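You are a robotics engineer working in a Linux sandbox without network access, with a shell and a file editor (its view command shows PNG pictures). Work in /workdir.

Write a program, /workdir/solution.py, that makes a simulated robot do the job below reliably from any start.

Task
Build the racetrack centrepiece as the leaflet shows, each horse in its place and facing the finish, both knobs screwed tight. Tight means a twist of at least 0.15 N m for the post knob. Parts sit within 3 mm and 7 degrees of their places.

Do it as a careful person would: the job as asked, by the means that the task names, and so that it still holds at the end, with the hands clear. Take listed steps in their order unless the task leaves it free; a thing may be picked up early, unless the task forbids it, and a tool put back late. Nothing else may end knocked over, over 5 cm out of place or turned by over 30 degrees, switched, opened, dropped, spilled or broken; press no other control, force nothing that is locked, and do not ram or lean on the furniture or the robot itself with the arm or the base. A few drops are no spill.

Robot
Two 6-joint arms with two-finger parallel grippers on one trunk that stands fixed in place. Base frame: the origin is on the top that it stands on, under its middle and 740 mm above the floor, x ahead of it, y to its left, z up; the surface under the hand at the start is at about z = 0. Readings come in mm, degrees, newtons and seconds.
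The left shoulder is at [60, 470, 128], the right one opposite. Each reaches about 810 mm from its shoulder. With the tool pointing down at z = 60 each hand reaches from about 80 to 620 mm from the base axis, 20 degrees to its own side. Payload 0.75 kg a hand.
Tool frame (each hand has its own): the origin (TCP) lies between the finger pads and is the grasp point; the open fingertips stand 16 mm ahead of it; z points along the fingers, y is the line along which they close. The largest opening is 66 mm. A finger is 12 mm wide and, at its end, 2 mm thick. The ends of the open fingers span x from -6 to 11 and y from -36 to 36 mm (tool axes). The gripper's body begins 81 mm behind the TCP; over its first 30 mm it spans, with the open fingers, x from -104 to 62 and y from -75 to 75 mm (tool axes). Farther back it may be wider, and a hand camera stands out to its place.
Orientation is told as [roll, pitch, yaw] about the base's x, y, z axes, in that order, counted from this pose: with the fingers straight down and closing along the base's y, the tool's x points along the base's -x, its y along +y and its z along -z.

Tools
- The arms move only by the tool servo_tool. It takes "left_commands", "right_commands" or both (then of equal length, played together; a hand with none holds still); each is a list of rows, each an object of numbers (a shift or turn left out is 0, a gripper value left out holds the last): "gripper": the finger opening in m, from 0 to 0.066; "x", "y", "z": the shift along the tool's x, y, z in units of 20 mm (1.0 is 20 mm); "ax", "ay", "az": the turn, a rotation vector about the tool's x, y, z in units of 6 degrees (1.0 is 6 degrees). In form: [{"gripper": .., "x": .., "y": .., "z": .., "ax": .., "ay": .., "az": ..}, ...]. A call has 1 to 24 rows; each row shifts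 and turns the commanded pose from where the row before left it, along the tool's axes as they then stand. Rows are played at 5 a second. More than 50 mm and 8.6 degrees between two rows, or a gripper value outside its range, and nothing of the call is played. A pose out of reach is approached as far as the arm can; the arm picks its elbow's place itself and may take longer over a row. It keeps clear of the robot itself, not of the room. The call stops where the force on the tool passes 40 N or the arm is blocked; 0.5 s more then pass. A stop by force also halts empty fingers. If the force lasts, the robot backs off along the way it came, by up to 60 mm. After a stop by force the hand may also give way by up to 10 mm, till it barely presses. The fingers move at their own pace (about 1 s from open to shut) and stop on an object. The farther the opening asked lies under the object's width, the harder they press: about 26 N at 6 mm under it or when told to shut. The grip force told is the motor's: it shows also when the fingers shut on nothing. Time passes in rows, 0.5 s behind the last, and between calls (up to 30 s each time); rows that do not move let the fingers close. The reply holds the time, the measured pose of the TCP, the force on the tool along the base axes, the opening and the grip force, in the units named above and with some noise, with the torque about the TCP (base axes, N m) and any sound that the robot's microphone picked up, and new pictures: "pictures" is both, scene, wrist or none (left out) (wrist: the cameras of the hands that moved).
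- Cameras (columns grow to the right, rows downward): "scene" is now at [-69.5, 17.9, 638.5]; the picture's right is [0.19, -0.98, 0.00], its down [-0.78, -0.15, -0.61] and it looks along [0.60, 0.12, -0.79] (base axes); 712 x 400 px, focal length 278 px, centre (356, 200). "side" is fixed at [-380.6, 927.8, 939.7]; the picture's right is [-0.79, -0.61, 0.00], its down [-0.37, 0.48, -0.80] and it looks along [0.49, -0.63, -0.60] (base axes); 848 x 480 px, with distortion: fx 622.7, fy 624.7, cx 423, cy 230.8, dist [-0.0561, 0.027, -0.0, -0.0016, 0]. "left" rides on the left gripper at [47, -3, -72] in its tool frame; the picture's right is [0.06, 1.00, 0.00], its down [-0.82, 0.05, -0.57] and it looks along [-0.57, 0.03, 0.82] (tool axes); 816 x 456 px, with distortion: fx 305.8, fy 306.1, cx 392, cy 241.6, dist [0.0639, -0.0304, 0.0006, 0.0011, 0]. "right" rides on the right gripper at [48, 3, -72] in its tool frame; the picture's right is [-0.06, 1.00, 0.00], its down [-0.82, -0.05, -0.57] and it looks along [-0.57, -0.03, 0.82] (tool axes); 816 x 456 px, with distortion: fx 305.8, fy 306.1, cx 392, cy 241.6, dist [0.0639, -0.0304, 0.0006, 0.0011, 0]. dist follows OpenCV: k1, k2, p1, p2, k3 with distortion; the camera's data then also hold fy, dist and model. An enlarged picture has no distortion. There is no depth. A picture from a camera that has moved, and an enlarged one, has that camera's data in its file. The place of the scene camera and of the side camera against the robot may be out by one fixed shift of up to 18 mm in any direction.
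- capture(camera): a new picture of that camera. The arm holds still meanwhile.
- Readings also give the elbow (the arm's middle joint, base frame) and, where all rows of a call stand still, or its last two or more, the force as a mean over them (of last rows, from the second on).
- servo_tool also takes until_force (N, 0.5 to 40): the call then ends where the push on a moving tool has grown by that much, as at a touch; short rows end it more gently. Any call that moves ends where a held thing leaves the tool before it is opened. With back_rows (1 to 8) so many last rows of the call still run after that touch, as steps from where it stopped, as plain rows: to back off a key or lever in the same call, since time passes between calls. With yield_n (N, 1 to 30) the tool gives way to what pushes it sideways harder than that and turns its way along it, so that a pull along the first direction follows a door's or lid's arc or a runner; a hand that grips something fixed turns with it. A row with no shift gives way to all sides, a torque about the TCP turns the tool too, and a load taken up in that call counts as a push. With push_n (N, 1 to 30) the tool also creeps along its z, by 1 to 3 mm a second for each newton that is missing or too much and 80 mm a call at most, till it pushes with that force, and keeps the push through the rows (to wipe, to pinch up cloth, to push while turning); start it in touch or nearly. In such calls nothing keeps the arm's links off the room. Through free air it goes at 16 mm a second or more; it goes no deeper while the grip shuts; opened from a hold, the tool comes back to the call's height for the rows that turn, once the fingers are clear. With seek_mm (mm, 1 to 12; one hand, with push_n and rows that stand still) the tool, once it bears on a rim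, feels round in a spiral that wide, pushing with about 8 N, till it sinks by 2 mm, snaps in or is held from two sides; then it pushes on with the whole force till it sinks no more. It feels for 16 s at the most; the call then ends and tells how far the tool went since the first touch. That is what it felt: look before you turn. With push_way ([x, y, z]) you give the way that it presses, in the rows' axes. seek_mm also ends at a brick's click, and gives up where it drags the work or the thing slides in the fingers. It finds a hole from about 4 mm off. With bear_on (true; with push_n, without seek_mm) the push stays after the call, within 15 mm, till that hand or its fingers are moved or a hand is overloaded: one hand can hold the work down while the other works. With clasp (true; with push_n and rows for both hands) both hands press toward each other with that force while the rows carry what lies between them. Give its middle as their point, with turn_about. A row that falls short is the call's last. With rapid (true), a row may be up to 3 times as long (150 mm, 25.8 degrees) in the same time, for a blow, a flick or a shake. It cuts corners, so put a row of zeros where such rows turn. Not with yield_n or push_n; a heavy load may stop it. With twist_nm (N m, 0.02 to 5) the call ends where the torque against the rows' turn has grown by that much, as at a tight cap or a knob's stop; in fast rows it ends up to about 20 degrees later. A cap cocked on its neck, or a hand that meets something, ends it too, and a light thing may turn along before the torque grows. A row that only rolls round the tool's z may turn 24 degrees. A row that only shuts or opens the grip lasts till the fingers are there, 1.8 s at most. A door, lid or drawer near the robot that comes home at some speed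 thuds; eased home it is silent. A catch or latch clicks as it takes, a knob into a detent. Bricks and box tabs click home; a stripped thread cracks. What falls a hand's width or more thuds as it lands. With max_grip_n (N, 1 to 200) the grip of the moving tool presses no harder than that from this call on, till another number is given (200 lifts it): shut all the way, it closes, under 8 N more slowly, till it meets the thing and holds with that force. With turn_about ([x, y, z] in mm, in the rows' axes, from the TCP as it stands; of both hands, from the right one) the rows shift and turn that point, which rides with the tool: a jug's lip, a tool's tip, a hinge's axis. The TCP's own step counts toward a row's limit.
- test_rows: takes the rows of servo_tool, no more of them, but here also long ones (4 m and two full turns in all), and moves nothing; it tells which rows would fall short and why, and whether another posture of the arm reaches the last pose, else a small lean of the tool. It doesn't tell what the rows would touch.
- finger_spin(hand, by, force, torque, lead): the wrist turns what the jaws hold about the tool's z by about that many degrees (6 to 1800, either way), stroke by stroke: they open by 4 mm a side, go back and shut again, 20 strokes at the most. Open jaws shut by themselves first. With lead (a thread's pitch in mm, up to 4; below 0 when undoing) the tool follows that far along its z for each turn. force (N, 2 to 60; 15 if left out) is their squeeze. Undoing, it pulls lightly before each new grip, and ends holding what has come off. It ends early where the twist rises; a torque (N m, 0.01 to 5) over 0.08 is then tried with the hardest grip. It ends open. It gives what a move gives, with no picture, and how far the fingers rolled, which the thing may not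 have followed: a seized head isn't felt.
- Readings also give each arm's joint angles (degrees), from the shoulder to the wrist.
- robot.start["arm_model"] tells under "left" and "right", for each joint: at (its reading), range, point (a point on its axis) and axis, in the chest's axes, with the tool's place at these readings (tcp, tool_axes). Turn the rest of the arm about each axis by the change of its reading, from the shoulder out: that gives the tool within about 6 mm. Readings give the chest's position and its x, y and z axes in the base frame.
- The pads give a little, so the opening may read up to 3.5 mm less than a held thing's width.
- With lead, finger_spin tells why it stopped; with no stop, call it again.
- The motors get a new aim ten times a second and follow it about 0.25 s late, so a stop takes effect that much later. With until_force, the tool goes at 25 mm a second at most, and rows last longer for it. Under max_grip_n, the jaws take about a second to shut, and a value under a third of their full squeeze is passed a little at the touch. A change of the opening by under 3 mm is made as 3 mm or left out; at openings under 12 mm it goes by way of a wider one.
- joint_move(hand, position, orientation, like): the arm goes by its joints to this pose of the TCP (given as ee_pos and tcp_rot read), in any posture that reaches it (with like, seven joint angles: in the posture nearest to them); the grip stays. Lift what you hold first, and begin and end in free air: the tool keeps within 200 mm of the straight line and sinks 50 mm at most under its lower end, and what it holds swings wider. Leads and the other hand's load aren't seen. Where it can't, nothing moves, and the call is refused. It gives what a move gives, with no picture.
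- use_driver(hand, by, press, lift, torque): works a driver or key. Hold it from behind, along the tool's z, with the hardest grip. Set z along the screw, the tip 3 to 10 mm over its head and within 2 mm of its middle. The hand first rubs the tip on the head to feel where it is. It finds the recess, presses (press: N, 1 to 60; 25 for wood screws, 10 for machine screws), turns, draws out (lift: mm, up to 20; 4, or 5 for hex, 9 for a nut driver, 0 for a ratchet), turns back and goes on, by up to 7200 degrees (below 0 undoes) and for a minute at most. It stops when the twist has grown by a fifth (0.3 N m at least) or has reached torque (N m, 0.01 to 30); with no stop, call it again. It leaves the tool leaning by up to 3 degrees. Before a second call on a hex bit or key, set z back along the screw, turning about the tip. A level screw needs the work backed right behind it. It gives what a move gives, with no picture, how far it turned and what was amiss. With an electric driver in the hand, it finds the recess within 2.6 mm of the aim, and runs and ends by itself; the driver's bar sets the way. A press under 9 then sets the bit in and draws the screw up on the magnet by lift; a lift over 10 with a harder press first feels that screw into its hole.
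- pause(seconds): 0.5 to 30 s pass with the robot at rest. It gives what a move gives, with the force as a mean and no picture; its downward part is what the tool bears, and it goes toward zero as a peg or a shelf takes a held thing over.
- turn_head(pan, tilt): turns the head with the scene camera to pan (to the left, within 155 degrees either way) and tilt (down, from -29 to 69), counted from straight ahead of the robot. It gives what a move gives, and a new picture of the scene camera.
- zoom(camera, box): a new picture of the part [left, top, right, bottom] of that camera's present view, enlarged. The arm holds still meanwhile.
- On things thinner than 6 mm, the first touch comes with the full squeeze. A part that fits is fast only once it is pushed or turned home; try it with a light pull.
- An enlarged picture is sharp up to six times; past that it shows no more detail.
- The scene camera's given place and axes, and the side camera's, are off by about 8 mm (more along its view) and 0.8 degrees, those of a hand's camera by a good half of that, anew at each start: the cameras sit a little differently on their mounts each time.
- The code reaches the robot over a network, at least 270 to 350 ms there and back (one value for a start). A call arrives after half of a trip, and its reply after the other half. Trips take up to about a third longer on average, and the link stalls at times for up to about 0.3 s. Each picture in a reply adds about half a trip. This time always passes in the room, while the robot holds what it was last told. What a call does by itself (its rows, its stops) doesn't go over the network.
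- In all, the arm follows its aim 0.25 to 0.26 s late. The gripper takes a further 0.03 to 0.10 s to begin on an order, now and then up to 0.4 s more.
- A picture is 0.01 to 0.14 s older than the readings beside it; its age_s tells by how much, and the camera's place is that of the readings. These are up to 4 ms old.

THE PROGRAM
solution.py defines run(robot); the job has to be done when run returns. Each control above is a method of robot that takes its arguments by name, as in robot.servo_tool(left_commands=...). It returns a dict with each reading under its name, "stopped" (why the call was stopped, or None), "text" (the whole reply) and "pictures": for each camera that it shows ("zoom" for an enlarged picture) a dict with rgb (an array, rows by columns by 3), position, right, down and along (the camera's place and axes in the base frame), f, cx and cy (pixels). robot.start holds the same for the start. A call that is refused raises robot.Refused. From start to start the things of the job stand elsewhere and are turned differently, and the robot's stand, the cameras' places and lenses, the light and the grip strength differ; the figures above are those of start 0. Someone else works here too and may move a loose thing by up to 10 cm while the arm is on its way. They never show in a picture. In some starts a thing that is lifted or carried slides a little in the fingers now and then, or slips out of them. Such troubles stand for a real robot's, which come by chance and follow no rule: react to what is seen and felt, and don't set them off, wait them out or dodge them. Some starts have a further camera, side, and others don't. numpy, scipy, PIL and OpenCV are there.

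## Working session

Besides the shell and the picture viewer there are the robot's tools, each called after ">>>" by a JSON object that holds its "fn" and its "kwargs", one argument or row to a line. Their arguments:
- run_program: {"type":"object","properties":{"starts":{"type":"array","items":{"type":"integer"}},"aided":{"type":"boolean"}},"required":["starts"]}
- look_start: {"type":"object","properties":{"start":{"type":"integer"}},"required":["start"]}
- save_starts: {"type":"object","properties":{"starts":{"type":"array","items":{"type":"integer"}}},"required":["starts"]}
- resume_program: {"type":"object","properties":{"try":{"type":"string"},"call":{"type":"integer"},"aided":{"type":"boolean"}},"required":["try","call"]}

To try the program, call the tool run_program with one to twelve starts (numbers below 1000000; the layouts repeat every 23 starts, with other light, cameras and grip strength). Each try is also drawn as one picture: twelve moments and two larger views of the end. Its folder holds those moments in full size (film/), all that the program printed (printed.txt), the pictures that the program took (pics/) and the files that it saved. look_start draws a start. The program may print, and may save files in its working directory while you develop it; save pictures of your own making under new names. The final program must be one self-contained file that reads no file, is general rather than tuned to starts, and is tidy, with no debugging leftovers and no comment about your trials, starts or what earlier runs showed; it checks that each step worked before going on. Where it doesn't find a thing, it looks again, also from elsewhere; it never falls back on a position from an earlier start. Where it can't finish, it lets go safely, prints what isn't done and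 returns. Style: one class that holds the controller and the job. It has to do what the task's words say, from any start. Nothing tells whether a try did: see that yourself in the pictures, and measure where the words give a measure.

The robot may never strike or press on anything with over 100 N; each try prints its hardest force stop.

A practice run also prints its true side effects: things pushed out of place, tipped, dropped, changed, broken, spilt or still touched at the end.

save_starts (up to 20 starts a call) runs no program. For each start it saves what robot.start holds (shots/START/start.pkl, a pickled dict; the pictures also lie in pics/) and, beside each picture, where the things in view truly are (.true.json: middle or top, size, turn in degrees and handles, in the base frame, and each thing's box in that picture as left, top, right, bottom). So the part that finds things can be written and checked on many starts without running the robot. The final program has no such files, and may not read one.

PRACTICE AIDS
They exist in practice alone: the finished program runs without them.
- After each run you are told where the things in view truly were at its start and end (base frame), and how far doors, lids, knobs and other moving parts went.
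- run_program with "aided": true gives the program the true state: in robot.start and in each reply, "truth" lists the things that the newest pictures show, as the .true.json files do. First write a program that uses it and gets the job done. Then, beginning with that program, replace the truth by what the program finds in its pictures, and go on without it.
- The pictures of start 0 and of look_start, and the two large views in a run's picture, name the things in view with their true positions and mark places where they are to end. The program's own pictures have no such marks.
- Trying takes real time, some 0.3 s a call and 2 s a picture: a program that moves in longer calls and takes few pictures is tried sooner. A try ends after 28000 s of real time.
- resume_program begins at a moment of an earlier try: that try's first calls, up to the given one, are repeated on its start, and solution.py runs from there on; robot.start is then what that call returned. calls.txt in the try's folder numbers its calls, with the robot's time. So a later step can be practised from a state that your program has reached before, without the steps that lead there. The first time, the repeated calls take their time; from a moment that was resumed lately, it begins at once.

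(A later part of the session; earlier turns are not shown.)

```bash
cd /workdir && cat src/00_head.py src/01_geom.py src/02_shapes.py
```

```text
"""Builds the racetrack centrepiece with two soft arms."""
from functools import cache
from itertools import product
from types import SimpleNamespace as Record

import cv2
import numpy as np
from numpy.linalg import inv, norm
from scipy.optimize import least_squares
from scipy.spatial import ConvexHull
from scipy.spatial.transform import Rotation

HANDS = ("left", "right")
OTHER = {"left": "right", "right": "left"}
TOOL_DOWN = np.diag([-1.0, 1.0, -1.0])
TOOL_ON_WRIST = np.array([[0.0, 0.0, 1.0], [0.0, 1.0, 0.0], [-1.0, 0.0, 0.0]])
JOINTS = [0, 1, 3, 4, 5, 6]
WIDEST = 66.0
FINGERTIPS = 16.0
APPROACH = 55.0
HOVER = 12.0
STATION_COST = 4.0
HANDOVER_COST = 4.5
HANDOVER_SLACK = 10.0
# Clearances: fingers to floors and to things, palm and links to floors and to things, the arm to itself.
LEAST_ROOM = np.array([1.5, 1.5, 8.0, 8.0, 3.0])
GOOD_ROOM = np.array([4.5, 7.0, 25.0, 25.0, 14.0])

# Ways in which a part may have shifted between the fingers: along the tool's x and z, and about its y.
SLIPS = np.array([(x, 0, z, 0, swing, 0) for swing in (0, -12, 12) for x, z in ((0, 0), (-7, 0), (7, 0), (0, -7), (0, 7))])

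# Board frame: origin on the top face midway between the two post sockets,
# x along the track towards the finish, y towards the infield.
BOARD_HEIGHT = 20.0
TRAY_HEIGHT = 18.0
PEG = 11.0
BOARD_X = (-310.0, 50.0)
BOARD_Y = (-108.0, 150.0)
TRACK_Y = 72.0
WORK_X = (-760.0, 570.0)
WORK_Y = (-410.0, 385.0)
HOLES = np.array([
    (-230, 126), (-150, 126), (-70, 126), (-283, 85), (-193, 85), (-148, 85), (-58, 85),
    (-177, 53), (-143, 53), (-272, 18), (-238, 18), (-82, -17), (-48, -17), (-202, -52),
    (-168, -52), (-283, -85), (-193, -85), (-148, -85), (-58, -85), (0, 85), (0, -85)], float)
HOLES = np.c_[HOLES, np.zeros(len(HOLES))]


class Trouble(Exception):
    """A step did not work out; lost names a part whose pose can no longer be trusted."""

    def __init__(self, message, lost=None):
        super().__init__(message)
        self.lost = lost


# ---------------------------------------------------------------- rigid motions (mm, degrees)

def frame(rotation=np.eye(3), origin=(0, 0, 0)):
    rotation = np.asarray(rotation, float)
    out = np.zeros(np.broadcast_shapes(rotation.shape[:-2], np.shape(origin)[:-1]) + (4, 4))
    out[..., :3, :3] = rotation
    out[..., :3, 3] = origin
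    out[..., 3, 3] = 1
    return out


def turn(axis, degrees):
    """Rotation matrices about the x (0), y (1) or z (2) axis."""
    angle = np.radians(degrees)
    i, j = (axis + 1) % 3, (axis + 2) % 3
    out = np.zeros(np.shape(angle) + (3, 3))
    out[..., axis, axis] = 1
    out[..., i, i] = out[..., j, j] = np.cos(angle)
    out[..., j, i] = np.sin(angle)
    out[..., i, j] = -np.sin(angle)
    return out


def shift(x=0.0, y=0.0, z=0.0):
    return frame(origin=(x, y, z))


def motion(step):
    """The frame for six numbers: a shift and a rotation vector."""
    step = np.asarray(step, float)
    return frame(Rotation.from_rotvec(step[..., 3:], degrees=True).as_matrix(), step[..., :3])


def amount(pose):
    """The six numbers of a frame."""
    vector = Rotation.from_matrix(pose[..., :3, :3]).as_rotvec(degrees=True)
    return np.concatenate([pose[..., :3, 3], vector], -1)


def carry(pose, points):
    return np.asarray(points, float) @ np.swapaxes(pose[..., :3, :3], -1, -2) + (
        pose[..., None, :3, 3] if pose.ndim > 2 else pose[:3, 3])


def unit(vector):
    vector = np.asarray(vector, float)
    return vector / np.maximum(norm(vector, axis=-1, keepdims=True), 1e-12)


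def angle_between(a, b):
    return np.degrees(np.arccos(np.clip(np.sum(unit(a) * unit(b), -1), -1, 1)))


def heading(vector):
    return np.degrees(np.arctan2(vector[..., 1], vector[..., 0]))


def blend(start, end, shares):
    """Frames on the straight way between two frames."""
    return start @ motion(np.outer(shares, amount(inv(start) @ end)))


# ---------------------------------------------------------------- cameras

def make_view(picture, pose):
    """A picture with its lens; pixel centres lie at whole numbers."""
    return Record(rgb=np.asarray(picture["rgb"]), pose=pose,
                  focal=np.array([picture["f"], picture.get("fy", picture["f"])], float),
                  centre=np.array([picture["cx"], picture["cy"]]) - 0.5,
                  dist=np.array(picture.get("dist", np.zeros(5)), float))


def told_pose(picture):
    u, _, vt = np.linalg.svd(np.array([picture["right"], picture["down"], picture["along"]], float).T)
    return frame(u @ vt, picture["position"])


def project(view, points, pose=None):
    pose = view.pose if pose is None else pose
    local = (np.asarray(points, float) - pose[:3, 3]) @ pose[:3, :3]
    depth = np.maximum(local[..., 2], 1e-3)
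    x, y = local[..., 0] / depth, local[..., 1] / depth
    if view.dist.any():
        k1, k2, p1, p2, k3 = view.dist
        r2 = np.minimum(x * x + y * y, 2.6)
        gain = 1 + r2 * (k1 + r2 * (k2 + r2 * k3))
        x, y = (x * gain + 2 * p1 * x * y + p2 * (r2 + 2 * x * x),
                y * gain + 2 * p2 * x * y + p1 * (r2 + 2 * y * y))
    return np.stack([x, y], -1) * view.focal + view.centre


def sight(view, pixels):
    """Unit rays through pixels, in the base frame."""
    flat = (np.asarray(pixels, float).reshape(-1, 2) - view.centre) / view.focal
    if view.dist.any():
        flat = cv2.undistortPointsIter(flat[:, None], np.eye(3), view.dist, None, None, (1, 20, 0))[:, 0]
    return unit(np.c_[flat, np.ones(len(flat))] @ view.pose[:3, :3].T)


def onto_level(view, pixels, height):
    rays = sight(view, pixels)
    reach = (height - view.pose[2, 3]) / np.minimum(rays[:, 2], -1e-3)
    return view.pose[:3, 3] + rays * reach[:, None]


def sample(image, pixels):
    """Interpolated values of an image at pixels of any shape."""
    flat = np.asarray(pixels, np.float32).reshape(-1, 2)
    count = len(flat)
    flat = np.pad(flat, ((0, -count % 256), (0, 0))).reshape(-1, 256, 2)
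    values = cv2.remap(image, flat, None, cv2.INTER_LINEAR, borderMode=cv2.BORDER_REPLICATE)
    return values.reshape((-1,) + image.shape[2:])[:count].reshape(np.shape(pixels)[:-1] + image.shape[2:])


def in_picture(view, pixels, margin=0):
    size = np.array(view.rgb.shape[1::-1])
    return np.all((pixels >= margin) & (pixels <= size - 1 - margin), -1)


def dark_spots(rgb, widest=31):
    """Centres of small dark blobs on a lighter ground."""
    value = cv2.GaussianBlur(rgb.max(2).astype(np.float32), (0, 0), 0.6)
    ground = cv2.morphologyEx(value, cv2.MORPH_CLOSE, np.ones((widest, widest), np.uint8))
    mask = (value < 0.58 * ground) & (ground > 35)
    _, _, stats, centres = cv2.connectedComponentsWithStats(mask.astype(np.uint8))
    left, top, width, height, area = stats[1:].T
    keep = ((area > 6) & (area < widest * widest) & (area > 0.45 * width * height) & (left > 0) & (top > 0)
            & (left + width < rgb.shape[1]) & (top + height < rgb.shape[0]))
    return centres[1:][keep]

# ---------------------------------------------------------------- shapes, as unions of convex solids

def block(xs, ys, zs):
    return np.array([(x, y, z) for x in xs for y in ys for z in zs], float)


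def plate(profile, half):
    return np.array([(x, y, z) for x, z in profile for y in (-half, half)], float)


def lathe(profile, x=0.0, y=0.0, sides=20):
    ring = np.radians(np.arange(sides) * 360 / sides)
    gain = 2 / (1 + np.cos(np.pi / sides))
    return np.array([(x + gain * r * np.cos(a), y + gain * r * np.sin(a), z) for r, z in profile for a in ring])


def peg(x=0.0):
    return "wood", lathe([(3, 0), (3, 1.3 - PEG), (1.7, -PEG)], x, sides=10)


def faces(points):
    """The outward planes of a convex solid."""
    planes = ConvexHull(points).equations
    return planes[np.sort(np.unique(planes.round(3) + 0.0, axis=0, return_index=True)[1])]


def bulk(points):
    """The planes of a simple solid, filled up to a common count, for collision checks."""
    planes = faces(points)
    return planes[np.arange(10) % len(planes)]


def make_shape(*solids, coarse=None):
    """A shape from (paint, corners) pairs; coarse gives simple solids round it in place of its bounding box."""
    edges, sides, paints = [], [], []
    for paint, points in solids:
        hull = ConvexHull(points)
        for facet, neighbours in enumerate(hull.neighbors):
            for corner, other in enumerate(neighbours):
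                if facet < other and hull.equations[facet, :3] @ hull.equations[other, :3] < 0.99999:
                    edges.append(points[np.delete(hull.simplices[facet], corner)])
                    sides.append(hull.equations[[facet, other]])
                    paints.append(paint)
    planes = [faces(points) for _, points in solids]
    corners = np.concatenate([points for _, points in solids])
    low, high = corners.min(0), corners.max(0)
    return Record(
        solids=[points for _, points in solids], coats=[paint for paint, _ in solids],
        corners=corners, middle=(low + high) / 2, radius=norm(high - low) / 2,
        edges=np.array(edges), sides=np.array(sides), paints=np.array(paints),
        planes=np.concatenate(planes), starts=np.cumsum([0] + [len(p) for p in planes[:-1]]),
        bulk=np.array([bulk(points) for points in coarse or [block(*zip(low, high))]]))


def depth_in(shape, points):
    """For each point and each of a shape's solids, about how far the point lies outside; below 0 inside."""
    return np.maximum.reduceat(points @ shape.planes[:, :3].T + shape.planes[:, 3], shape.starts, 1)


def simple_shape(paint, *solids):
    return make_shape(*[(paint, points) for points in solids], coarse=solids)


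def skin(corners, spacing=15.0):
    """Points over the faces of a solid whose eight corners are in the order of a block's."""
    points = corners.reshape(2, 2, 2, 3)
    for axis in range(3):
        near, far = np.moveaxis(points, axis, 0)
        count = int(norm(far - near, axis=-1).max() / spacing) + 2
        points = np.moveaxis(np.linspace(near, far, count), 0, axis)
    outside = np.ones(points.shape[:3], bool)
    outside[1:-1, 1:-1, 1:-1] = False
    return points[outside]


def finger_solids(opening):
    """Each finger as three tapering pieces; a section is z, its x range and its y range from the inner face's tip."""
    sections = [(FINGERTIPS, (-5.5, 7), (0, 2)), (-34, (-20, 23), (3.6, 24)), (-44, (-22, 31), (4.3, 32)),
                (-72, (-26, 33), (6.3, 33))]
    return [np.array([(s[1][i], side * (opening / 2 + s[2][j]), s[0]) for i in (0, 1) for j in (0, 1) for s in pair])
            for side in (-1, 1) for pair in zip(sections, sections[1:])]


PALM = [block((-26, 26), (-75, 75), (-112, -70)), block((-12, 12), (-12, 12), (-72, -58)),
        block((26, 62), (-16, 16), (-104, -68)), block((-104, -55), (-22, 22), (-140, -84)),
        block((-60, 34), (-34, 34), (-160, -108)), block((-32, 32), (-34, 34), (-225, -160))]
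PALM_SKIN = [skin(solid, 18) for solid in PALM]
PALM_SHAPE = simple_shape("black", *PALM)


@cache
def fingers(opening):
    shape = simple_shape("black", *finger_solids(opening))
    shape.skins = [skin(solid, 6 if solid[:, 2].max() > 0 else 12) for solid in shape.solids]
    return shape


def gaps(solids, poses, groups, most=60.0):
    """For each pose, the least distance from groups of points that ride with it to any of the solids."""
    least = np.full(len(poses), most)
    for points in groups:
        middle = (points.min(0) + points.max(0)) / 2
        rough = (solids[..., :3] @ carry(poses, middle[None])[:, 0].T + solids[..., 3:]).max(1).T
        pose, solid = np.nonzero(rough - norm(points - middle, axis=1).max() < least[:, None])
        planes = (solids[solid] @ poses[pose]).astype(np.float32)
        spots = np.c_[points, np.ones(len(points))].astype(np.float32).T
        heights = (planes.reshape(-1, 4) @ spots).reshape(len(pose), solids.shape[1], len(points))
        np.minimum.at(least, pose, heights.max(1).min(1))
    return least


def horse_shape(colour):
    pieces = [
        [(-39, 35.5), (-36, 38.5), (-23, 40), (-18.5, 38), (-22.5, 32.5), (-30, 31.5)],
        [(-37, 46.5), (-29.5, 41), (-27, 38), (-36, 38.5)],
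        [(-22.5, 32.5), (-18.5, 38), (2, 37), (19, 31.5), (17.5, 20.5), (-13, 17), (-19, 20.5)],
        [(2, 37), (16, 46), (25, 47.5), (30, 46), (22.5, 36.5), (19, 31.5)],
        [(25, 47.5), (29.5, 52), (30, 46)],
        [(22.5, 36.5), (30, 46), (37, 37.5), (38.5, 35), (36, 31.5), (32, 32)],
        [(17.5, 27), (24.5, 25), (22.5, 20), (17.5, 20.5)], [(24.5, 25), (37, 15.5), (35.5, 12), (22.5, 20)],
        [(10, 19), (17.5, 20.5), (20, 14), (14, 15)], [(20, 14), (11, 7.5), (8.5, 11), (14, 15)],
        [(-11, 17.5), (-13, 15.5), (-19, 13), (-23.5, 15), (-18.5, 18)], [(-19, 13), (-23.5, 7), (-27, 8), (-23.5, 15)],
        [(-22, 29), (-19, 20.5), (-28, 18.5), (-30, 23.5)], [(-28, 18.5), (-35, 13), (-38, 16), (-30, 23.5)]]
    return make_shape(*[(colour, plate(piece, 6)) for piece in pieces],
                      (colour, block((-30, 30), (-7, 7), (0, 6))), peg(-17), peg(17))


def make_grasps(shape, holds, edge_holds, twists):
    """Tool frames on a part, and the part's width at each; holds close along its y, edge holds along its z."""
    tools, widths = np.zeros((0, 4, 4)), []
    for roll, tilts, group in ((0, (-8, -4, 4, 8, *range(-180, 180, 15)), holds),
                               (90, [side + tilt for side in (0, 180) for tilt in (-30, -15, -7, 0, 7, 15, 30)], edge_holds)):
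        for (x, z, width, depth), tilt, flip in product(group, tilts, (0, 180)):
            tool = frame(turn(0, roll) @ turn(1, tilt) @ turn(2, flip) @ TOOL_DOWN, (x, 0, z)) @ shift(z=depth - FINGERTIPS)
            known = np.isclose(tools[:, None], twists @ tool).all((2, 3)).any()
            if not known and depth_in(shape, carry(tool, np.concatenate(PALM_SKIN))).min() > 7:
                tools = np.r_[tools, [tool]]
                widths.append(width)
    return tools, np.array(widths)


def make_kind(shape, paint, symmetry, sink=PEG, span=0, holds=(), edge_holds=(), rests=()):
    """A kind of part, whose frame stands on its seat, into which it sinks by so much at x = +-span.

    A hold is (x, z, width, depth of the fingertips); rests are the (axis, angle) turns by which it can lie,
    the usual one first."""
    coloured = np.concatenate([points for points, coat in zip(shape.solids, shape.coats) if coat == paint])
    spots = np.random.default_rng(0).uniform(coloured.min(0), coloured.max(0), (900, 3))
    twists = frame(turn(2, np.arange(symmetry) * 360 / symmetry))
    grasps, widths = make_grasps(shape, holds, edge_holds, twists)
    foot = -shape.corners[:, 2].min()
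    return Record(shape=shape, paint=paint, symmetry=twists, round=symmetry > 4, sink=sink, foot=foot,
                  feet=np.array([(-span, 0, -foot), (span, 0, -foot)]), grasps=grasps, widths=widths,
                  core=spots[depth_in(shape, spots)[:, np.array(shape.coats) == paint].min(1) < 0][:120],
                  rests=[turn(axis, angle) for axis, angle in rests])


UPRIGHT = (0, 0)
KINDS = {colour + " horse": make_kind(
    horse_shape(colour), colour, 1, span=17, holds=[(0, 26, 13, 4), (14, 29, 13, 4), (-15, 28, 13, 4)],
    edge_holds=[(-2, 18.7, 37, 3), (-2, 18.7, 37, 1.5)], rests=[UPRIGHT, (0, 88.5), (0, -88.5)])
    for colour in ("purple", "yellow", "blue", "red")}
KINDS["fence"] = make_kind(
    make_shape(("white", block((-58, 58), (-5, 5), (24, 34))), ("white", block((-45, 45), (-2.5, 2.5), (10, 15))),
               *[("white", block((x - 4.5, x + 4.5), (-4.5, 4.5), (0, 24))) for x in (-45, 45)], peg(-45), peg(45)),
    "white", 2, span=45, holds=[(x, 28, 10, 7) for x in (0, -20, 20)],
    edge_holds=[(x, 22, 24, 2.4) for x in (0, -25, 25)], rests=[UPRIGHT, (0, 90), (0, 180)])
KINDS["bush"] = make_kind(
    make_shape(("leaves", lathe([(10.5, 16), (13.2, 20), (14.7, 26), (13.4, 32), (9, 37.4), (1, 40.3)])),
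               ("white", lathe([(10.8, 0), (12.4, 16)])), peg()),
    "leaves", 24, holds=[(0, 25, 29, 6)], rests=[UPRIGHT, (1, 82)])
KINDS["podium"] = make_kind(
    make_shape(("black", lathe([(19, 0), (19, 20)])), peg()),
    "black", 24, holds=[(0, 11, 38, 5)], rests=[UPRIGHT, (1, 32.5), (1, 180), (1, 90)])
KINDS["trophy"] = make_kind(
    make_shape(("gold", lathe([(11, 0), (11, 6.5), (3, 10)])), ("gold", lathe([(3, 9), (3, 19)], sides=10)),
               ("gold", lathe([(4, 18), (10, 21.7), (12.5, 29.5), (13, 42)]))),
    "gold", 24, 6, holds=[(0, 34, 26, 6)], rests=[UPRIGHT, (1, 87), (1, 180)])
KINDS["post"] = make_kind(
    make_shape(("white", block((-8, 8), (-8, 8), (0, 84))), ("wood", block((-4.8, 4.8), (-4.8, 4.8), (-PEG, 0))),
               ("steel", lathe([(3, 84), (3, 118), (1.6, 120)], sides=10))),
    "white", 4, span=7, holds=[(0, 62, 16, 4), (0, 46, 16, 4), (0, 22, 16, 4)], rests=[UPRIGHT, (1, 90)])
KINDS["banner"] = make_kind(
    make_shape(("red", block((-96, 96), (-9, 9), (0, 26)))),
    "red", 2, 36, span=85, holds=[(x, 13, 18, 5) for x in (0, -30, 30)],
    edge_holds=[(x, 13, 26, 4) for x in (0, -45, 45)], rests=[UPRIGHT, (0, 90)])
KINDS["knob"] = make_kind(
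    make_shape(("gold", lathe([(8, 11), (12, 13.5), (12.6, 24), (9, 29), (3, 31)])), ("gold", lathe([(8, 0), (8, 12)]))),
    "gold", 24, 10, holds=[(0, 20, 25, 6)], rests=[(1, 93), UPRIGHT, (1, 73)])



def swap_costs(kind, giver, width):
    """How awkward it is to take a part from fingers at the frame giver, for each of its twists and grasps."""
    takers = inv(giver) @ kind.symmetry[:, None] @ kind.grasps
    angle = angle_between(takers[..., :3, 2], (0, 0, 1))
    cost = np.where((angle > 58) & (angle < 142), ((angle - 90) / 45) ** 2, np.inf)
    room = np.full(cost.shape, 9.0)
    for grip, (giver_slack, taker_slack) in product(np.unique(kind.widths), ((0, HANDOVER_SLACK), (HANDOVER_SLACK, 0))):
        pair = fingers(round(width + giver_slack)), fingers(round(grip + taker_slack))
        for back in (0, 20):
            poses = shift(z=back * (giver_slack > 0)) @ takers @ shift(z=-back * (taker_slack > 0))
            for one, other, relation in ((*pair, poses), (*pair[::-1], inv(poses))):
                live = np.isfinite(cost) & (kind.widths == grip) & (room > 2.5)
                solids = np.r_[one.bulk, PALM_SHAPE.bulk]
                room[live] = np.minimum(room[live], gaps(solids, relation[live], other.skins + PALM_SKIN, 9.0))
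    return np.where(room > 2.5, cost + ((9 - room) / 3.5) ** 2, np.inf)


@cache
def swap_table(name):
    """The cost of handing a part over from each of its grasps to each other one."""
    kind = KINDS[name]
    coarse = Record(**{**vars(kind), "symmetry": kind.symmetry[::3 if kind.round else 1]})
    return np.array([swap_costs(coarse, grasp, width).min(0) for grasp, width in zip(kind.grasps, kind.widths)])


# The leaflet's steps: each part with its place in the board's frame.
STEPS = [
    ("purple horse", (-255, 18, 0), 0), ("yellow horse", (-185, -52, 0), 0), ("blue horse", (-160, 53, 0), 0),
    ("red horse", (-65, -17, 0), 0), ("fence", (-103, 85, 0), 0), ("fence", (-103, -85, 0), 0),
    ("fence", (-238, 85, 0), 0), ("fence", (-238, -85, 0), 0), ("bush", (-230, 126, 0), 0), ("bush", (-70, 126, 0), 0),
    ("podium", (-150, 126, 0), 0), ("trophy", (-150, 126, 14), 0), ("post", (0, 85, 0), 0), ("post", (0, -85, 0), 0),
    ("banner", (0, 0, 84), 90), ("knob", (0, 85, 110), 0), ("knob", (0, -85, 110), 0)]
# Where the kit packs its white parts, in their tray's frame.
SLOTS = {"fence": [(30, y) for y in (-78, -28, 22, 72)], "post": [(-70, -53), (-70, 27)]}

BOARD = make_shape(("wood", block(BOARD_X, BOARD_Y, (-BOARD_HEIGHT, 0))))
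GRASS = make_shape(*[("grass", block(BOARD_X, ys, (-0.1, 0))) for ys in ((BOARD_Y[0], -TRACK_Y), (TRACK_Y, BOARD_Y[1]))])
MOUTHS = make_shape(*[("dark", block((x - 5, x + 5), (y - 5, y + 5), (-0.1, 0)) if x == 0 else
                       lathe([(3.15, -0.1), (3.15, 0)], x, y, 10)) for x, y, _ in HOLES])
TRAY = make_kind(make_shape(("tray", block((-100, 100), (-100, 100), (-TRAY_HEIGHT, 0)))), "tray", 4, rests=[UPRIGHT])
LEAFLET = make_shape(("white", plate([(0, 0), (1, 0), (164, 281), (163, 282)], 210) @ turn(2, 90).T),
                     coarse=[plate([(-2, 0), (200, 0), (166, 284), (161, 284)], 211) @ turn(2, 90).T])
TABLE = simple_shape("table", block((-3000, 3000), (-3000, 3000), (-100, 0)))
# Kept clear, counted from the board: the wall behind it and the bench space of the kit beside it.
SURROUNDINGS = simple_shape(
    "table", block((-3000, 3000), (388, 600), (-20, 1500)), block((440, 900), (190, 400), (-20, 290)),
    lathe([(32, -20), (28, 175)], 487, 65, 8), lathe([(40, -20), (40, 0)], 493, -65, 8),
    lathe([(22, 0), (22, 190)], 493, -65, 8), block((570, 900), (-120, 130), (-20, 70)))
ARM_BASE = simple_shape("black", lathe([(110, 0), (110, 22)], sides=8), lathe([(72, 0), (66, 85)], sides=8),
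                        lathe([(56, 0), (56, 165)], sides=8), block((-200, 0), (-70, 70), (0, 75)))
UPPER_ARM = simple_shape("black", block((-30, 330), (-42, 42), (-50, 50)))
FOREARM = simple_shape("black", block((-35, 325), (-42, 42), (-34, 34)))
POLE = simple_shape("black", lathe([(52, 0), (52, 45)], 5, 0, 8),
                    np.r_[block((-25, 35), (-30, 30), (0,)), block((-90, -28), (-35, 35), (400,))],
                    np.r_[block((-90, -28), (-35, 35), (400,)), block((-130, -30), (-50, 50), (700,))])
```

```bash
cd /workdir && cat src/03_vision.py src/10_core.py
```

```text
# ---------------------------------------------------------------- laying shapes over pictures

# Hue (middle, spread), saturation (least, most) and value (least, most).
PAINTS = {
    "red": ((0, 18), (0.35, 2), (0.08, 2)), "blue": ((222, 24), (0.3, 2), (0.1, 2)),
    "purple": ((285, 36), (0.24, 2), (0.08, 2)), "yellow": ((46, 11), (0.62, 2), (0.25, 2)),
    "leaves": ((105, 50), (0.25, 2), (0.06, 0.62)), "black": ((0, 200), (-1, 0.5), (-1, 0.36)),
    "white": ((0, 200), (-1, 0.36), (0.3, 2)), "gold": ((40, 14), (0.45, 2), (0.08, 2)),
    "grass": ((110, 35), (0.3, 2), (0.15, 2)), "wood": ((30, 14), (0.32, 0.75), (0.2, 2)),
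    "tray": ((0, 200), (0.29, 2), (0.1, 2)), "dark": ((0, 200), (-1, 2), (-1, 0.3)), "steel": ((0, 200), (-1, 2), (-1, 2))}
SCATTER = np.r_[np.zeros((1, 6)), np.random.default_rng(0).normal(size=(239, 6))]


def enters(shape, pose, origin, targets, margin=0.0):
    """Where each ray from the origin first meets a shape, as a share of the way to its target; inf for a miss."""
    planes = shape.planes @ inv(pose)
    height = planes[:, :3] @ origin + planes[:, 3] - margin
    slope = (targets - origin) @ planes[:, :3].T
    with np.errstate(divide="ignore", invalid="ignore"):
        share = -height / slope
    first = np.maximum.reduceat(np.where(slope < 0, share, 0), shape.starts, 1)
    last = np.minimum.reduceat(np.where(slope >= 0, share, np.inf), shape.starts, 1)
    return np.where((first > 0) & (first < last), first, np.inf).min(1)


def in_sight(origin, points, screens):
    """Which points none of the (shape, pose, margin) screens hides."""
    free = np.ones(len(points), bool)
    if len(points):
        rays = unit(points - origin)
        for shape, pose, margin in screens:
            centre = carry(pose, shape.middle) - origin
            near = free & (norm(centre - rays * np.maximum(rays @ centre, 0)[:, None], axis=1) < shape.radius + margin)
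            if near.any():
                free[near] = enters(shape, pose, origin, points[near], margin) > 1
    return free


def outline(shape, pose, view, screens=(), count=320):
    """Points on what the view shows of a shape's outline, with their outward directions."""
    camera = view.pose[:3, 3]
    facing = shape.sides @ np.r_[carry(inv(pose), camera), 1] > 0
    rim = np.flatnonzero(facing[:, 0] != facing[:, 1])
    ends = carry(pose, shape.edges[rim])
    along = ends[:, 1] - ends[:, 0]
    reach = np.cumsum(norm(np.cross(along, unit(ends[:, 0] - camera)), axis=1))
    spacing = max(reach[-1] / count, 0.8)
    marks = np.arange(spacing / 2, reach[-1], spacing)
    edge = np.searchsorted(reach, marks)
    points = ends[edge, 1] - along[edge] * ((reach[edge] - marks) / np.diff(reach, prepend=0)[edge])[:, None]
    outward = unit(np.cross(along[edge], points - camera))
    outward *= np.sign(np.sum(outward * (shape.sides[rim[edge], :, :3].sum(1) @ pose[:3, :3].T), 1))[:, None]
    keep = np.isinf(enters(shape, pose, camera, points + 0.4 * outward))
    whole = max(keep.sum(), 1)
    keep &= in_picture(view, project(view, points), 4) & (unit(points - camera) @ view.pose[:3, 2] > 0.55)
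    keep[keep] = in_sight(camera, points[keep], screens)
    return Record(points=points[keep], outward=outward[keep], along=unit(along[edge][keep]),
                  paints=shape.paints[rim[edge]][keep], share=keep.sum() / whole, spacing=spacing)


def paint_match(rgb, paint):
    """From 0 to 1, how well colours agree with a paint."""
    hue, saturation, value = np.moveaxis(cv2.cvtColor(rgb.astype(np.float32) / 255, cv2.COLOR_RGB2HSV), -1, 0)
    (middle, spread), *ranges = PAINTS[paint]
    match = np.clip((spread - np.abs((hue - middle + 180) % 360 - 180)) / 8 + 0.5, 0, 1)
    for level, (low, high) in zip((saturation, value), ranges):
        match *= np.clip(np.minimum(level - low, high - level) / 0.1 + 0.5, 0, 1)
    return match


def edge_lines(view, shape, pose, screens, reach, count):
    """Looks across a shape's outline in a view; gives the edges met, in mm outwards, and how much each counts."""
    rim = outline(shape, pose, view, screens, count)
    if len(rim.points) < 6:
        return None
    pixels = project(view, rim.points)
    along = unit(project(view, rim.points + 0.1 * rim.along) - pixels)
    across = along[:, ::-1] * (1, -1)
    scale = np.sum((project(view, rim.points + 0.1 * rim.outward) - pixels) * across, 1) / 0.1
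    across, scale = across * np.sign(scale)[:, None], np.maximum(np.abs(scale), 0.05)
    half = int(min(reach * np.median(scale), 45)) + 6
    steps = np.arange(-half, half + 1.0)
    spots = pixels[:, None] + steps[:, None] * across[:, None]
    colours = sum(sample(view.rgb, spots + side * along[:, None]).astype(np.float32) for side in (-1.2, 0, 1.2)) / 3
    colours = (colours[:, :-2] + 2 * colours[:, 1:-1] + colours[:, 2:]) / 4
    jump = norm(colours[:, 2:] - colours[:, :-2], axis=2)
    before, here, after = jump[:, 1:-3], jump[:, 2:-2], jump[:, 3:-1]
    inner, outer = colours[:, :-6], colours[:, 6:]
    contrast = here / ((inner + outer).mean(2) / 2 + 30)
    weight = ((here > before) & (here >= after)) * contrast ** 2 / (contrast ** 2 + 0.07 ** 2)
    weight *= in_picture(view, spots[:, 4:-4], 2)
    for paint in set(rim.paints):
        weight[rim.paints == paint] *= 0.45 + 0.55 * paint_match(inner[rim.paints == paint], paint)
    place = (steps[4:-4] + 0.5 * (before - after) / np.minimum(before - 2 * here + after, -1e-6)) / scale[:, None]
    best = np.argsort(-weight, 1)[:, :6]
    rim.place, rim.weight = np.take_along_axis(place, best, 1), np.take_along_axis(weight, best, 1)
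    rim.grain = np.maximum(0.4, 0.8 / scale)
    return rim


def settle(slopes, place, weight, grain, prior, reach):
    """The step, in units of its doubt, that brings the outline onto the most edges.

    Points that alone tell about some way to move, such as the ends of a bar, get a louder voice."""
    count, size = slopes.shape
    firmness, ways = np.linalg.eigh(slopes.T @ slopes + np.eye(size))
    voice = np.sum((slopes @ ways) ** 2 / firmness, 1)
    voice = 0.5 / count + 0.5 * voice / voice.sum()

    def support(steps, blur):
        gap = place - (steps @ slopes.T)[..., None]
        return weight * np.exp(-0.5 * gap ** 2 / (grain[:, None] ** 2 + blur ** 2))

    def worth(steps, blur):
        return support(steps, blur).max(-1) @ voice - 0.008 * np.sum((steps + prior) ** 2, -1)

    def descend(steps, blurs):
        for blur in blurs:
            shares = support(steps, blur)
            shares /= shares.sum(-1, keepdims=True) + 0.15
            trust = 0.15 / (grain ** 2 + blur ** 2)
            stiffness = np.einsum("kn,ni,nj->kij", shares.sum(-1) * trust, slopes, slopes) + np.eye(size)
            pull = ((shares * place).sum(-1) * trust) @ slopes - prior
            steps = np.linalg.solve(stiffness, pull[..., None])[..., 0]
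        best = worth(steps, 0).argmax()
        return steps[best], inv(stiffness[best])

    trials = SCATTER[:int(np.clip(reach * 30, 8, len(SCATTER))), :size]
    trials = trials * min(1, reach / 2.5 / np.sqrt(np.mean(np.sum(slopes ** 2, 1))))
    step, spread = descend(trials[np.argsort(-worth(trials, reach / 7))[:4]], np.geomspace(reach / 5, 0.1, 7))
    if reach > 3:
        scans = step + ways.T[:, None] * np.linspace(-3, 3, 25)[:, None]
        peaks = scans[np.arange(size), worth(scans, reach / 20).argmax(1)]
        step, spread = descend(np.r_[[step], peaks], (0.7, 0.4, 0.2, 0.1))
    return step, support(step, 0.3).max(-1), voice, spread


def fit_together(members, looks, doubt, pivot, passes=3, count=260):
    """The motion that brings (shape, pose) members onto their outlines in (view, screens) looks.

    doubt holds six spreads, in mm and degrees, along and about the axes of the pivot frame."""
    doubt = np.asarray(doubt, float)
    free = doubt > 0
    radius = max(shape.radius for shape, _ in members)
    reach = 2.5 * np.hypot(doubt[:3].max(), np.radians(doubt[3:].max()) * radius * 0.8)
    total, found = np.zeros(6), Record(move=np.eye(4), score=0.0, share=0.0, spread=doubt, scores=[])
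    for _ in range(passes):
        rims = [edge_lines(view, shape, found.move @ pose, [screen for screen in screens if screen[1] is not pose], reach, count)
                for view, screens in looks for shape, pose in members]
        seen = [rim for rim in rims if rim is not None]
        if not seen:
            return Record(move=np.eye(4), score=0.0, share=0.0, spread=doubt, scores=[])
        points, outward, place, weight, grain = (np.concatenate([getattr(rim, name) for rim in seen])
                                                 for name in ("points", "outward", "place", "weight", "grain"))
        points, outward = carry(inv(pivot), points) - total[:3], outward @ pivot[:3, :3]
        slopes = (np.c_[outward, np.radians(np.cross(points, outward))] * doubt)[:, free]
        step, support, voice, spread = settle(slopes, place, weight, grain, total[free] / doubt[free], reach)
        total[free] += step * doubt[free]
        found.move, found.score = pivot @ motion(total) @ inv(pivot), support @ voice
        found.share, found.spread = max(rim.share for rim in seen), np.zeros(6)
        found.spread[free] = np.sqrt(np.diag(spread)) * doubt[free]
        found.scores = [(len(part), round(float(part.mean()), 2)) for part in np.split(support, np.cumsum([len(rim.points) for rim in seen])[:-1])]
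        reach = max(reach / 2.5, 1.5)
    return found


def fit_shape(shape, pose, looks, doubt, pivot=None, **options):
    pivot = shift(*carry(pose, shape.middle)) if pivot is None else pivot
    found = fit_together([(shape, pose)], looks, doubt, pivot, **options)
    found.pose = found.move @ pose
    return found


def stamp(image, view, corners, value):
    """Paints a convex solid's place in a view."""
    if carry(inv(view.pose), corners)[:, 2].min() > 5:
        cv2.fillConvexPoly(image, cv2.convexHull(project(view, corners).clip(-9999, 9999).astype(np.int32)), value)


def paint_map(view, paint, known, grounds=None):
    """Where a view shows a paint outside the known (shape, pose) pairs and, given grounds, unlike what lies round it."""
    rgb = cv2.GaussianBlur(view.rgb, (0, 0), 0.8)
    found = paint_match(rgb, paint)
    if grounds is not None:
        shrink = min(view.pose[2, 3] / view.focal[0] / 5, 1)
        ground = cv2.medianBlur(cv2.resize(rgb, None, fx=shrink, fy=shrink, interpolation=cv2.INTER_AREA), 21)
        ground = cv2.resize(ground, rgb.shape[1::-1]).astype(np.float32)
        labels = np.zeros(rgb.shape[:2], np.uint8)
        for label, corners in enumerate(grounds, 1):
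            stamp(labels, view, corners, label)
        for label in np.unique(labels[labels > 0]):
            ground[labels == label] = np.median(rgb[labels == label], 0)
        unlike = norm(rgb - ground, axis=2) / (ground.mean(2) + 30)
        found *= np.clip(unlike / np.where(labels > 0, 0.3, 0.12) - 0.7, 0, 1)
    for shape, pose in known:
        for solid in shape.solids:
            stamp(found, view, carry(pose, solid), 0)
    return found


def resting(kind, rest, place, floor):
    """The pose of a part that is turned by rest and lies on a floor with its middle over a place."""
    height = floor - (kind.shape.corners @ rest.T)[:, 2].min()
    return frame(rest, np.r_[np.asarray(place)[:2] - (rest @ kind.shape.middle)[:2], height])


def placings(kind, view, found, seed, floor):
    """Poses near a point in which a part would cover the most of a paint map, each with a handicap for rare rests."""
    span = max(kind.shape.radius / 3, 6)
    shifts = np.stack(np.meshgrid(*[np.linspace(-span, span, min(int(span / 2.5), 8) * 2 + 1)] * 2, 0), -1).reshape(-1, 3)
    trials = []
    for order, rest in enumerate(kind.rests):
        plugged = floor > 0 and rest[2, 2] > 0.99
        pose = resting(kind, rest, (0, 0), floor - kind.foot * plugged)
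        centre = carry(pose, kind.core.mean(0))
        place = onto_level(view, project(view, seed), centre[2])[0] * (1, 1, 0)
        sweep = 360 / len(kind.symmetry) if abs(rest[2, 2]) > 0.99 else 360
        poses = frame(turn(2, np.arange(0, sweep, min(400 / kind.shape.radius, 24))), place) @ shift(*-centre[:2]) @ pose
        cover = sample(found, project(view, carry(poses, kind.core)[:, None] + shifts[:, None])).mean(2)
        cover -= 0.001 * norm(shifts, axis=1)
        for k in np.argsort(-cover.max(1))[:15 if kind.round else 4]:
            trials.append((cover[k].max(), shift(*shifts[cover[k].argmax()]) @ poses[k], 0.1 * (order > 0)))
    most = max(trial[0] for trial in trials)
    return [trial[1:] for trial in trials if trial[0] > max(0.3, 0.75 * most)]

class Builder:
    """Holds the controller and the job."""

    def __init__(self, robot):
        self.robot = robot
        self.reading = dict(robot.start)
        self.arm = {hand: self.describe_arm(hand) for hand in HANDS}
        self.board = None
        self.scene_pose = None
        self.sightings = []
        self.parts = []
        self.trays = []
        self.refused = []
        self.bench = self.leaflet = None

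    # ------------------------------------------------------------ talking to the robot

    def call(self, control, **arguments):
        reply = getattr(self.robot, control)(**arguments)
        self.reading.update(reply)
        if "the commanded pose is now the measured one" in reply["text"]:
            for hand in HANDS:
                if hand + "_commands" in arguments or arguments.get("hand") == hand:
                    self.arm[hand].command = self.read_pose(hand)
        return reply

    def read_pose(self, hand):
        angles = Rotation.from_euler("xyz", self.reading[hand + "_tcp_rot"], degrees=True)
        return frame(angles.as_matrix() @ TOOL_DOWN, self.reading[hand + "_ee_pos"])

    def read_joints(self, hand):
        """The motors' angles; those worked out from the tool's pose are the finer ones."""
        told = np.array(self.reading[hand + "_joint angles"])[JOINTS]
        fine = self.inverse(hand, self.read_pose(hand))
        return fine if np.all(np.abs(fine - told) < 1.0) else told

    def opening(self, hand):
        return self.reading[hand + "_gripper_width"]

    # ------------------------------------------------------------ kinematics

    def describe_arm(self, hand):
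        start = self.robot.start
        model = start["arm_model"][hand]
        point, at = np.array(model["point"]), model["at"]
        upper = point[3] - point[1]
        ahead = np.cross(model["axis"][1], (0, 0, 1))
        arm = Record(
            side=np.sign(model["axis"][0][2]), shoulder=point[1] + start["chest position"],
            upper=norm(upper), fore=norm(point[5] - point[3]), hand=norm(point[5] - model["tcp"]),
            bend=np.degrees(np.arctan2(upper @ ahead, upper[2])) - at[1],
            limits=np.array(model["range"])[JOINTS].T,
            offsets=np.zeros(6), sag=np.zeros(3), picture=start["pictures"][hand],
            told_mount=inv(self.read_pose(hand)) @ told_pose(start["pictures"][hand]),
            command=self.read_pose(hand), held=None)
        arm.mount = arm.told_mount
        return arm

    def links(self, hand, joints):
        """Elbow, wrist and tool frame for joint angles (any leading shape)."""
        arm = self.arm[hand]
        q = np.moveaxis(np.asarray(joints, float), -1, 0)
        waist = turn(2, arm.side * q[0])
        elbow = arm.shoulder + (waist @ turn(1, q[1] + arm.bend))[..., 2] * arm.upper
        forearm = waist @ turn(1, q[1] + q[2] - 90)
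        wrist = elbow + forearm[..., 0] * arm.fore
        tool = forearm @ turn(0, arm.side * q[3]) @ turn(1, q[4]) @ turn(0, arm.side * q[5]) @ TOOL_ON_WRIST
        return elbow, wrist, frame(tool, wrist + tool[..., 2] * arm.hand)

    def forward(self, hand, joints):
        return self.links(hand, joints)[2]

    def inverse(self, hand, pose):
        """Joint angles for tool frames, elbow up and wrist bent down; NaN out of reach."""
        arm = self.arm[hand]
        wrist = pose[..., :3, 3] - pose[..., :3, 2] * arm.hand - arm.shoulder
        span, waist = norm(wrist, axis=-1), heading(wrist)
        with np.errstate(invalid="ignore"):
            fold = np.arccos((span ** 2 - arm.upper ** 2 - arm.fore ** 2) / (2 * arm.upper * arm.fore))
            rise = np.arccos((span ** 2 + arm.upper ** 2 - arm.fore ** 2) / (2 * span * arm.upper))
        shoulder = np.degrees(np.arccos(wrist[..., 2] / span) - rise) - arm.bend
        elbow = np.degrees(fold) + arm.bend
        forearm = turn(2, waist) @ turn(1, shoulder + elbow - 90)
        rest = np.swapaxes(forearm, -1, -2) @ pose[..., :3, :3] @ TOOL_ON_WRIST.T
        return np.stack([arm.side * waist, shoulder, elbow,
                         arm.side * np.degrees(np.arctan2(rest[..., 1, 0], -rest[..., 2, 0])),
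                         np.degrees(np.arccos(np.clip(rest[..., 0, 0], -1, 1))),
                         arm.side * np.degrees(np.arctan2(rest[..., 0, 1], rest[..., 0, 2]))], -1)

    def joint_error(self, hand, joints, offsets=None, sag=None):
        """How far the links stand from the motors' readings: fixed offsets and sag under their weight."""
        arm = self.arm[hand]
        offsets, sag = (arm.offsets, arm.sag) if offsets is None else (offsets, sag)
        elbow, wrist, tool = self.links(hand, joints)
        out = unit((wrist - arm.shoulder) * (1, 1, 0))
        middle = (wrist + tool[..., :3, 3]) / 2
        error = np.broadcast_to(offsets, np.shape(joints)).copy()
        error[..., 1] += sag[0] * (np.sum((middle - arm.shoulder) * out, -1) - 450) / 450
        error[..., 2] += sag[1] * (np.sum((middle - elbow) * out, -1) - 290) / 290
        error[..., 4] += sag[2] * np.sum(tool[..., :3, 2] * out, -1)
        return error

    def joints(self, hand):
        """The links' true angles."""
        motors = self.read_joints(hand)
        return motors + self.joint_error(hand, motors)

    def tool(self, hand):
        """The tool's true frame."""
        return self.forward(hand, self.joints(hand))

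    # ------------------------------------------------------------ moving

    def rows_to(self, hand, aims, grip=None):
        """servo_tool rows that lead the commanded pose through these motor angles."""
        arm = self.arm[hand]
        rows = []
        for target in self.forward(hand, aims):
            whole = amount(inv(arm.command) @ target)
            pieces = int(max(norm(whole[:3]) / 49, norm(whole[3:]) / 8.5)) + 1
            for pose in blend(arm.command, target, np.arange(1, pieces + 1) / pieces):
                step = amount(inv(arm.command) @ pose) / (20, 20, 20, 6, 6, 6)
                rows.append(dict(zip(("x", "y", "z", "ax", "ay", "az"), map(float, step))))
                arm.command = pose
        if grip is not None:
            rows[0]["gripper"] = float(np.clip(grip, 0, WIDEST)) / 1000
        return rows

    def restart_command(self, hand, joints):
        """A short move by the joints, after which the commanded pose is exactly known; tells whether it was made."""
        arm = self.arm[hand]
        aim = self.with_lag(hand, [joints])[-1]
        before, arm.command = arm.command, self.forward(hand, aim)
        angles = Rotation.from_matrix(arm.command[:3, :3] @ TOOL_DOWN).as_euler("xyz", degrees=True)
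        try:
            self.call("joint_move", hand=hand, position=arm.command[:3, 3].tolist(), orientation=angles.tolist(),
                      like=np.insert(aim, 2, 0).tolist())
        except self.robot.Refused as refusal:
            print("  REFUSED", str(refusal)[:150])  #D
            arm.command = before
            return False
        return True

    def nudge(self, hand, pose):
        """Moves the tool by a few millimetres through free air, as exactly as the arm can."""
        joints = self.inverse(hand, pose)
        if np.isnan(joints).any() or not self.restart_command(hand, joints):
            self.glide(hand, pose, speed=5, rest=1)

    def friction(self, hand, joints):
        """How far the aims have to lead the motors to bear the arm's weight, and how much more to move them."""
        arm = self.arm[hand]
        elbow, wrist, tool = self.links(hand, joints)
        out = unit((wrist - arm.shoulder) * (1, 1, 0))
        levers = np.array([elbow - arm.shoulder, wrist - elbow, tool[:3, 3] - wrist]) @ out / 300
        load = np.array([0, levers @ (1, 0.75, 0.3), levers @ (0, 0.32, 0.15), 0, 0.35 * levers[2], 0])
        return -load, np.array([0.17, 0.33 + 0.6 * abs(load[1]), 0.41, 0.22, 0.21, 0.22])

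    def with_lag(self, hand, path):
        """Motor aims that make the links follow a path in spite of friction; the first only takes up the slack."""
        path = np.asarray(path, float)
        wanted = path - self.joint_error(hand, path - self.arm[hand].offsets)
        stands = self.read_joints(hand)
        weight, drag = self.friction(hand, stands)
        way = np.zeros(6)
        aims = [stands + weight + 0.8 * drag * np.clip((wanted[0] - stands) / 0.1, -1, 1)]
        for angles in wanted:
            moves = np.abs(angles - stands) > 0.06
            way = np.where(moves, np.sign(angles - stands), way)
            stands = np.where(moves | (way * (angles - stands) > 0), angles, stands)
            weight, drag = self.friction(hand, stands)
            aims.append(stands + weight + way * drag)
        return np.array(aims)

    def follow(self, hand, path, grip=None, rest=0, picture=False, **options):
        """Plays a path of true joint angles, one a row."""
        arm = self.arm[hand]
        if np.isnan(path).any():
            raise Trouble(f"the {hand} arm does not reach")
        rows = self.rows_to(hand, self.with_lag(hand, path), grip) + [{}] * rest
        while rows:
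            batch, rows = rows[:24], rows[24:]
            extra = {"pictures": "wrist"} if picture and not rows else {}
            reply = self.call("servo_tool", **{hand + "_commands": batch}, **options, **extra)
            short = "out of reach" in reply["text"]
            if short:
                self.refused.append((hand, arm.command))
            if short or reply["stopped"]:
                self.restart_command(hand, self.joints(hand))
                break
        self.check_hold(hand)
        if short:
            raise Trouble(f"the {hand} arm fell short")
        return reply

    def check_hold(self, hand):
        arm = self.arm[hand]
        if arm.held and self.opening(hand) < 0.3 * arm.held.width:
            part, arm.held = arm.held.part, None
            raise Trouble(f"the {part.name} slipped out", lost=part)

    def pace(self, hand, waypoints, speed=40.0, spin=8.0):
        """Cuts a path of joint angles into rows of at most speed mm and spin degrees, easing in and out."""
        waypoints = np.asarray(waypoints, float)
        if np.isnan(waypoints).any():
            raise Trouble(f"the {hand} arm does not reach")
        fine = np.concatenate([np.linspace(a, b, 12, endpoint=False) for a, b in zip(waypoints, waypoints[1:])]
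                              + [waypoints[-1:]])
        poses = self.forward(hand, fine)
        steps = amount(inv(poses[:-1]) @ poses[1:])
        cost = np.max([norm(steps[:, :3], axis=1) / speed, norm(steps[:, 3:], axis=1) / spin,
                       np.abs(np.diff(fine, axis=0)).max(1) / (1.8 * spin)], 0)
        done = np.r_[0, np.cumsum(cost + 1e-9)]
        if done[-1] > 2:
            marks = np.r_[np.linspace(0.5, done[-1] - 0.6, int(np.ceil(done[-1] - 1.1)) + 1), done[-1] - 0.12, done[-1]]
        else:
            marks = np.linspace(0, done[-1], int(np.ceil(done[-1])) + 1)[1:]
        return np.stack([np.interp(marks, done, column) for column in fine.T], -1)

    def swing(self, hand, *waypoints, speed=40.0, spin=8.0, **options):
        """Moves by the joints through waypoints."""
        return self.follow(hand, self.pace(hand, [self.joints(hand), *waypoints], speed, spin), **options)

    def line(self, hand, start, end):
        """Joint angles along the tool's straight way between two frames."""
        step = amount(inv(start) @ end)
        count = int(max(norm(step[:3]) / 15, norm(step[3:]) / 8)) + 1
        return self.inverse(hand, blend(start, end, np.arange(1, count + 1) / count))

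    def glide(self, hand, pose, speed=12.0, spin=4.0, **options):
        """Moves the tool straight to a frame."""
        return self.swing(hand, *self.line(hand, self.tool(hand), pose), speed=speed, spin=spin, **options)

    def grip(self, hand, width, **options):
        return self.call("servo_tool", **{hand + "_commands": [{"gripper": float(np.clip(width, 0, WIDEST)) / 1000}]},
                         **options)
```

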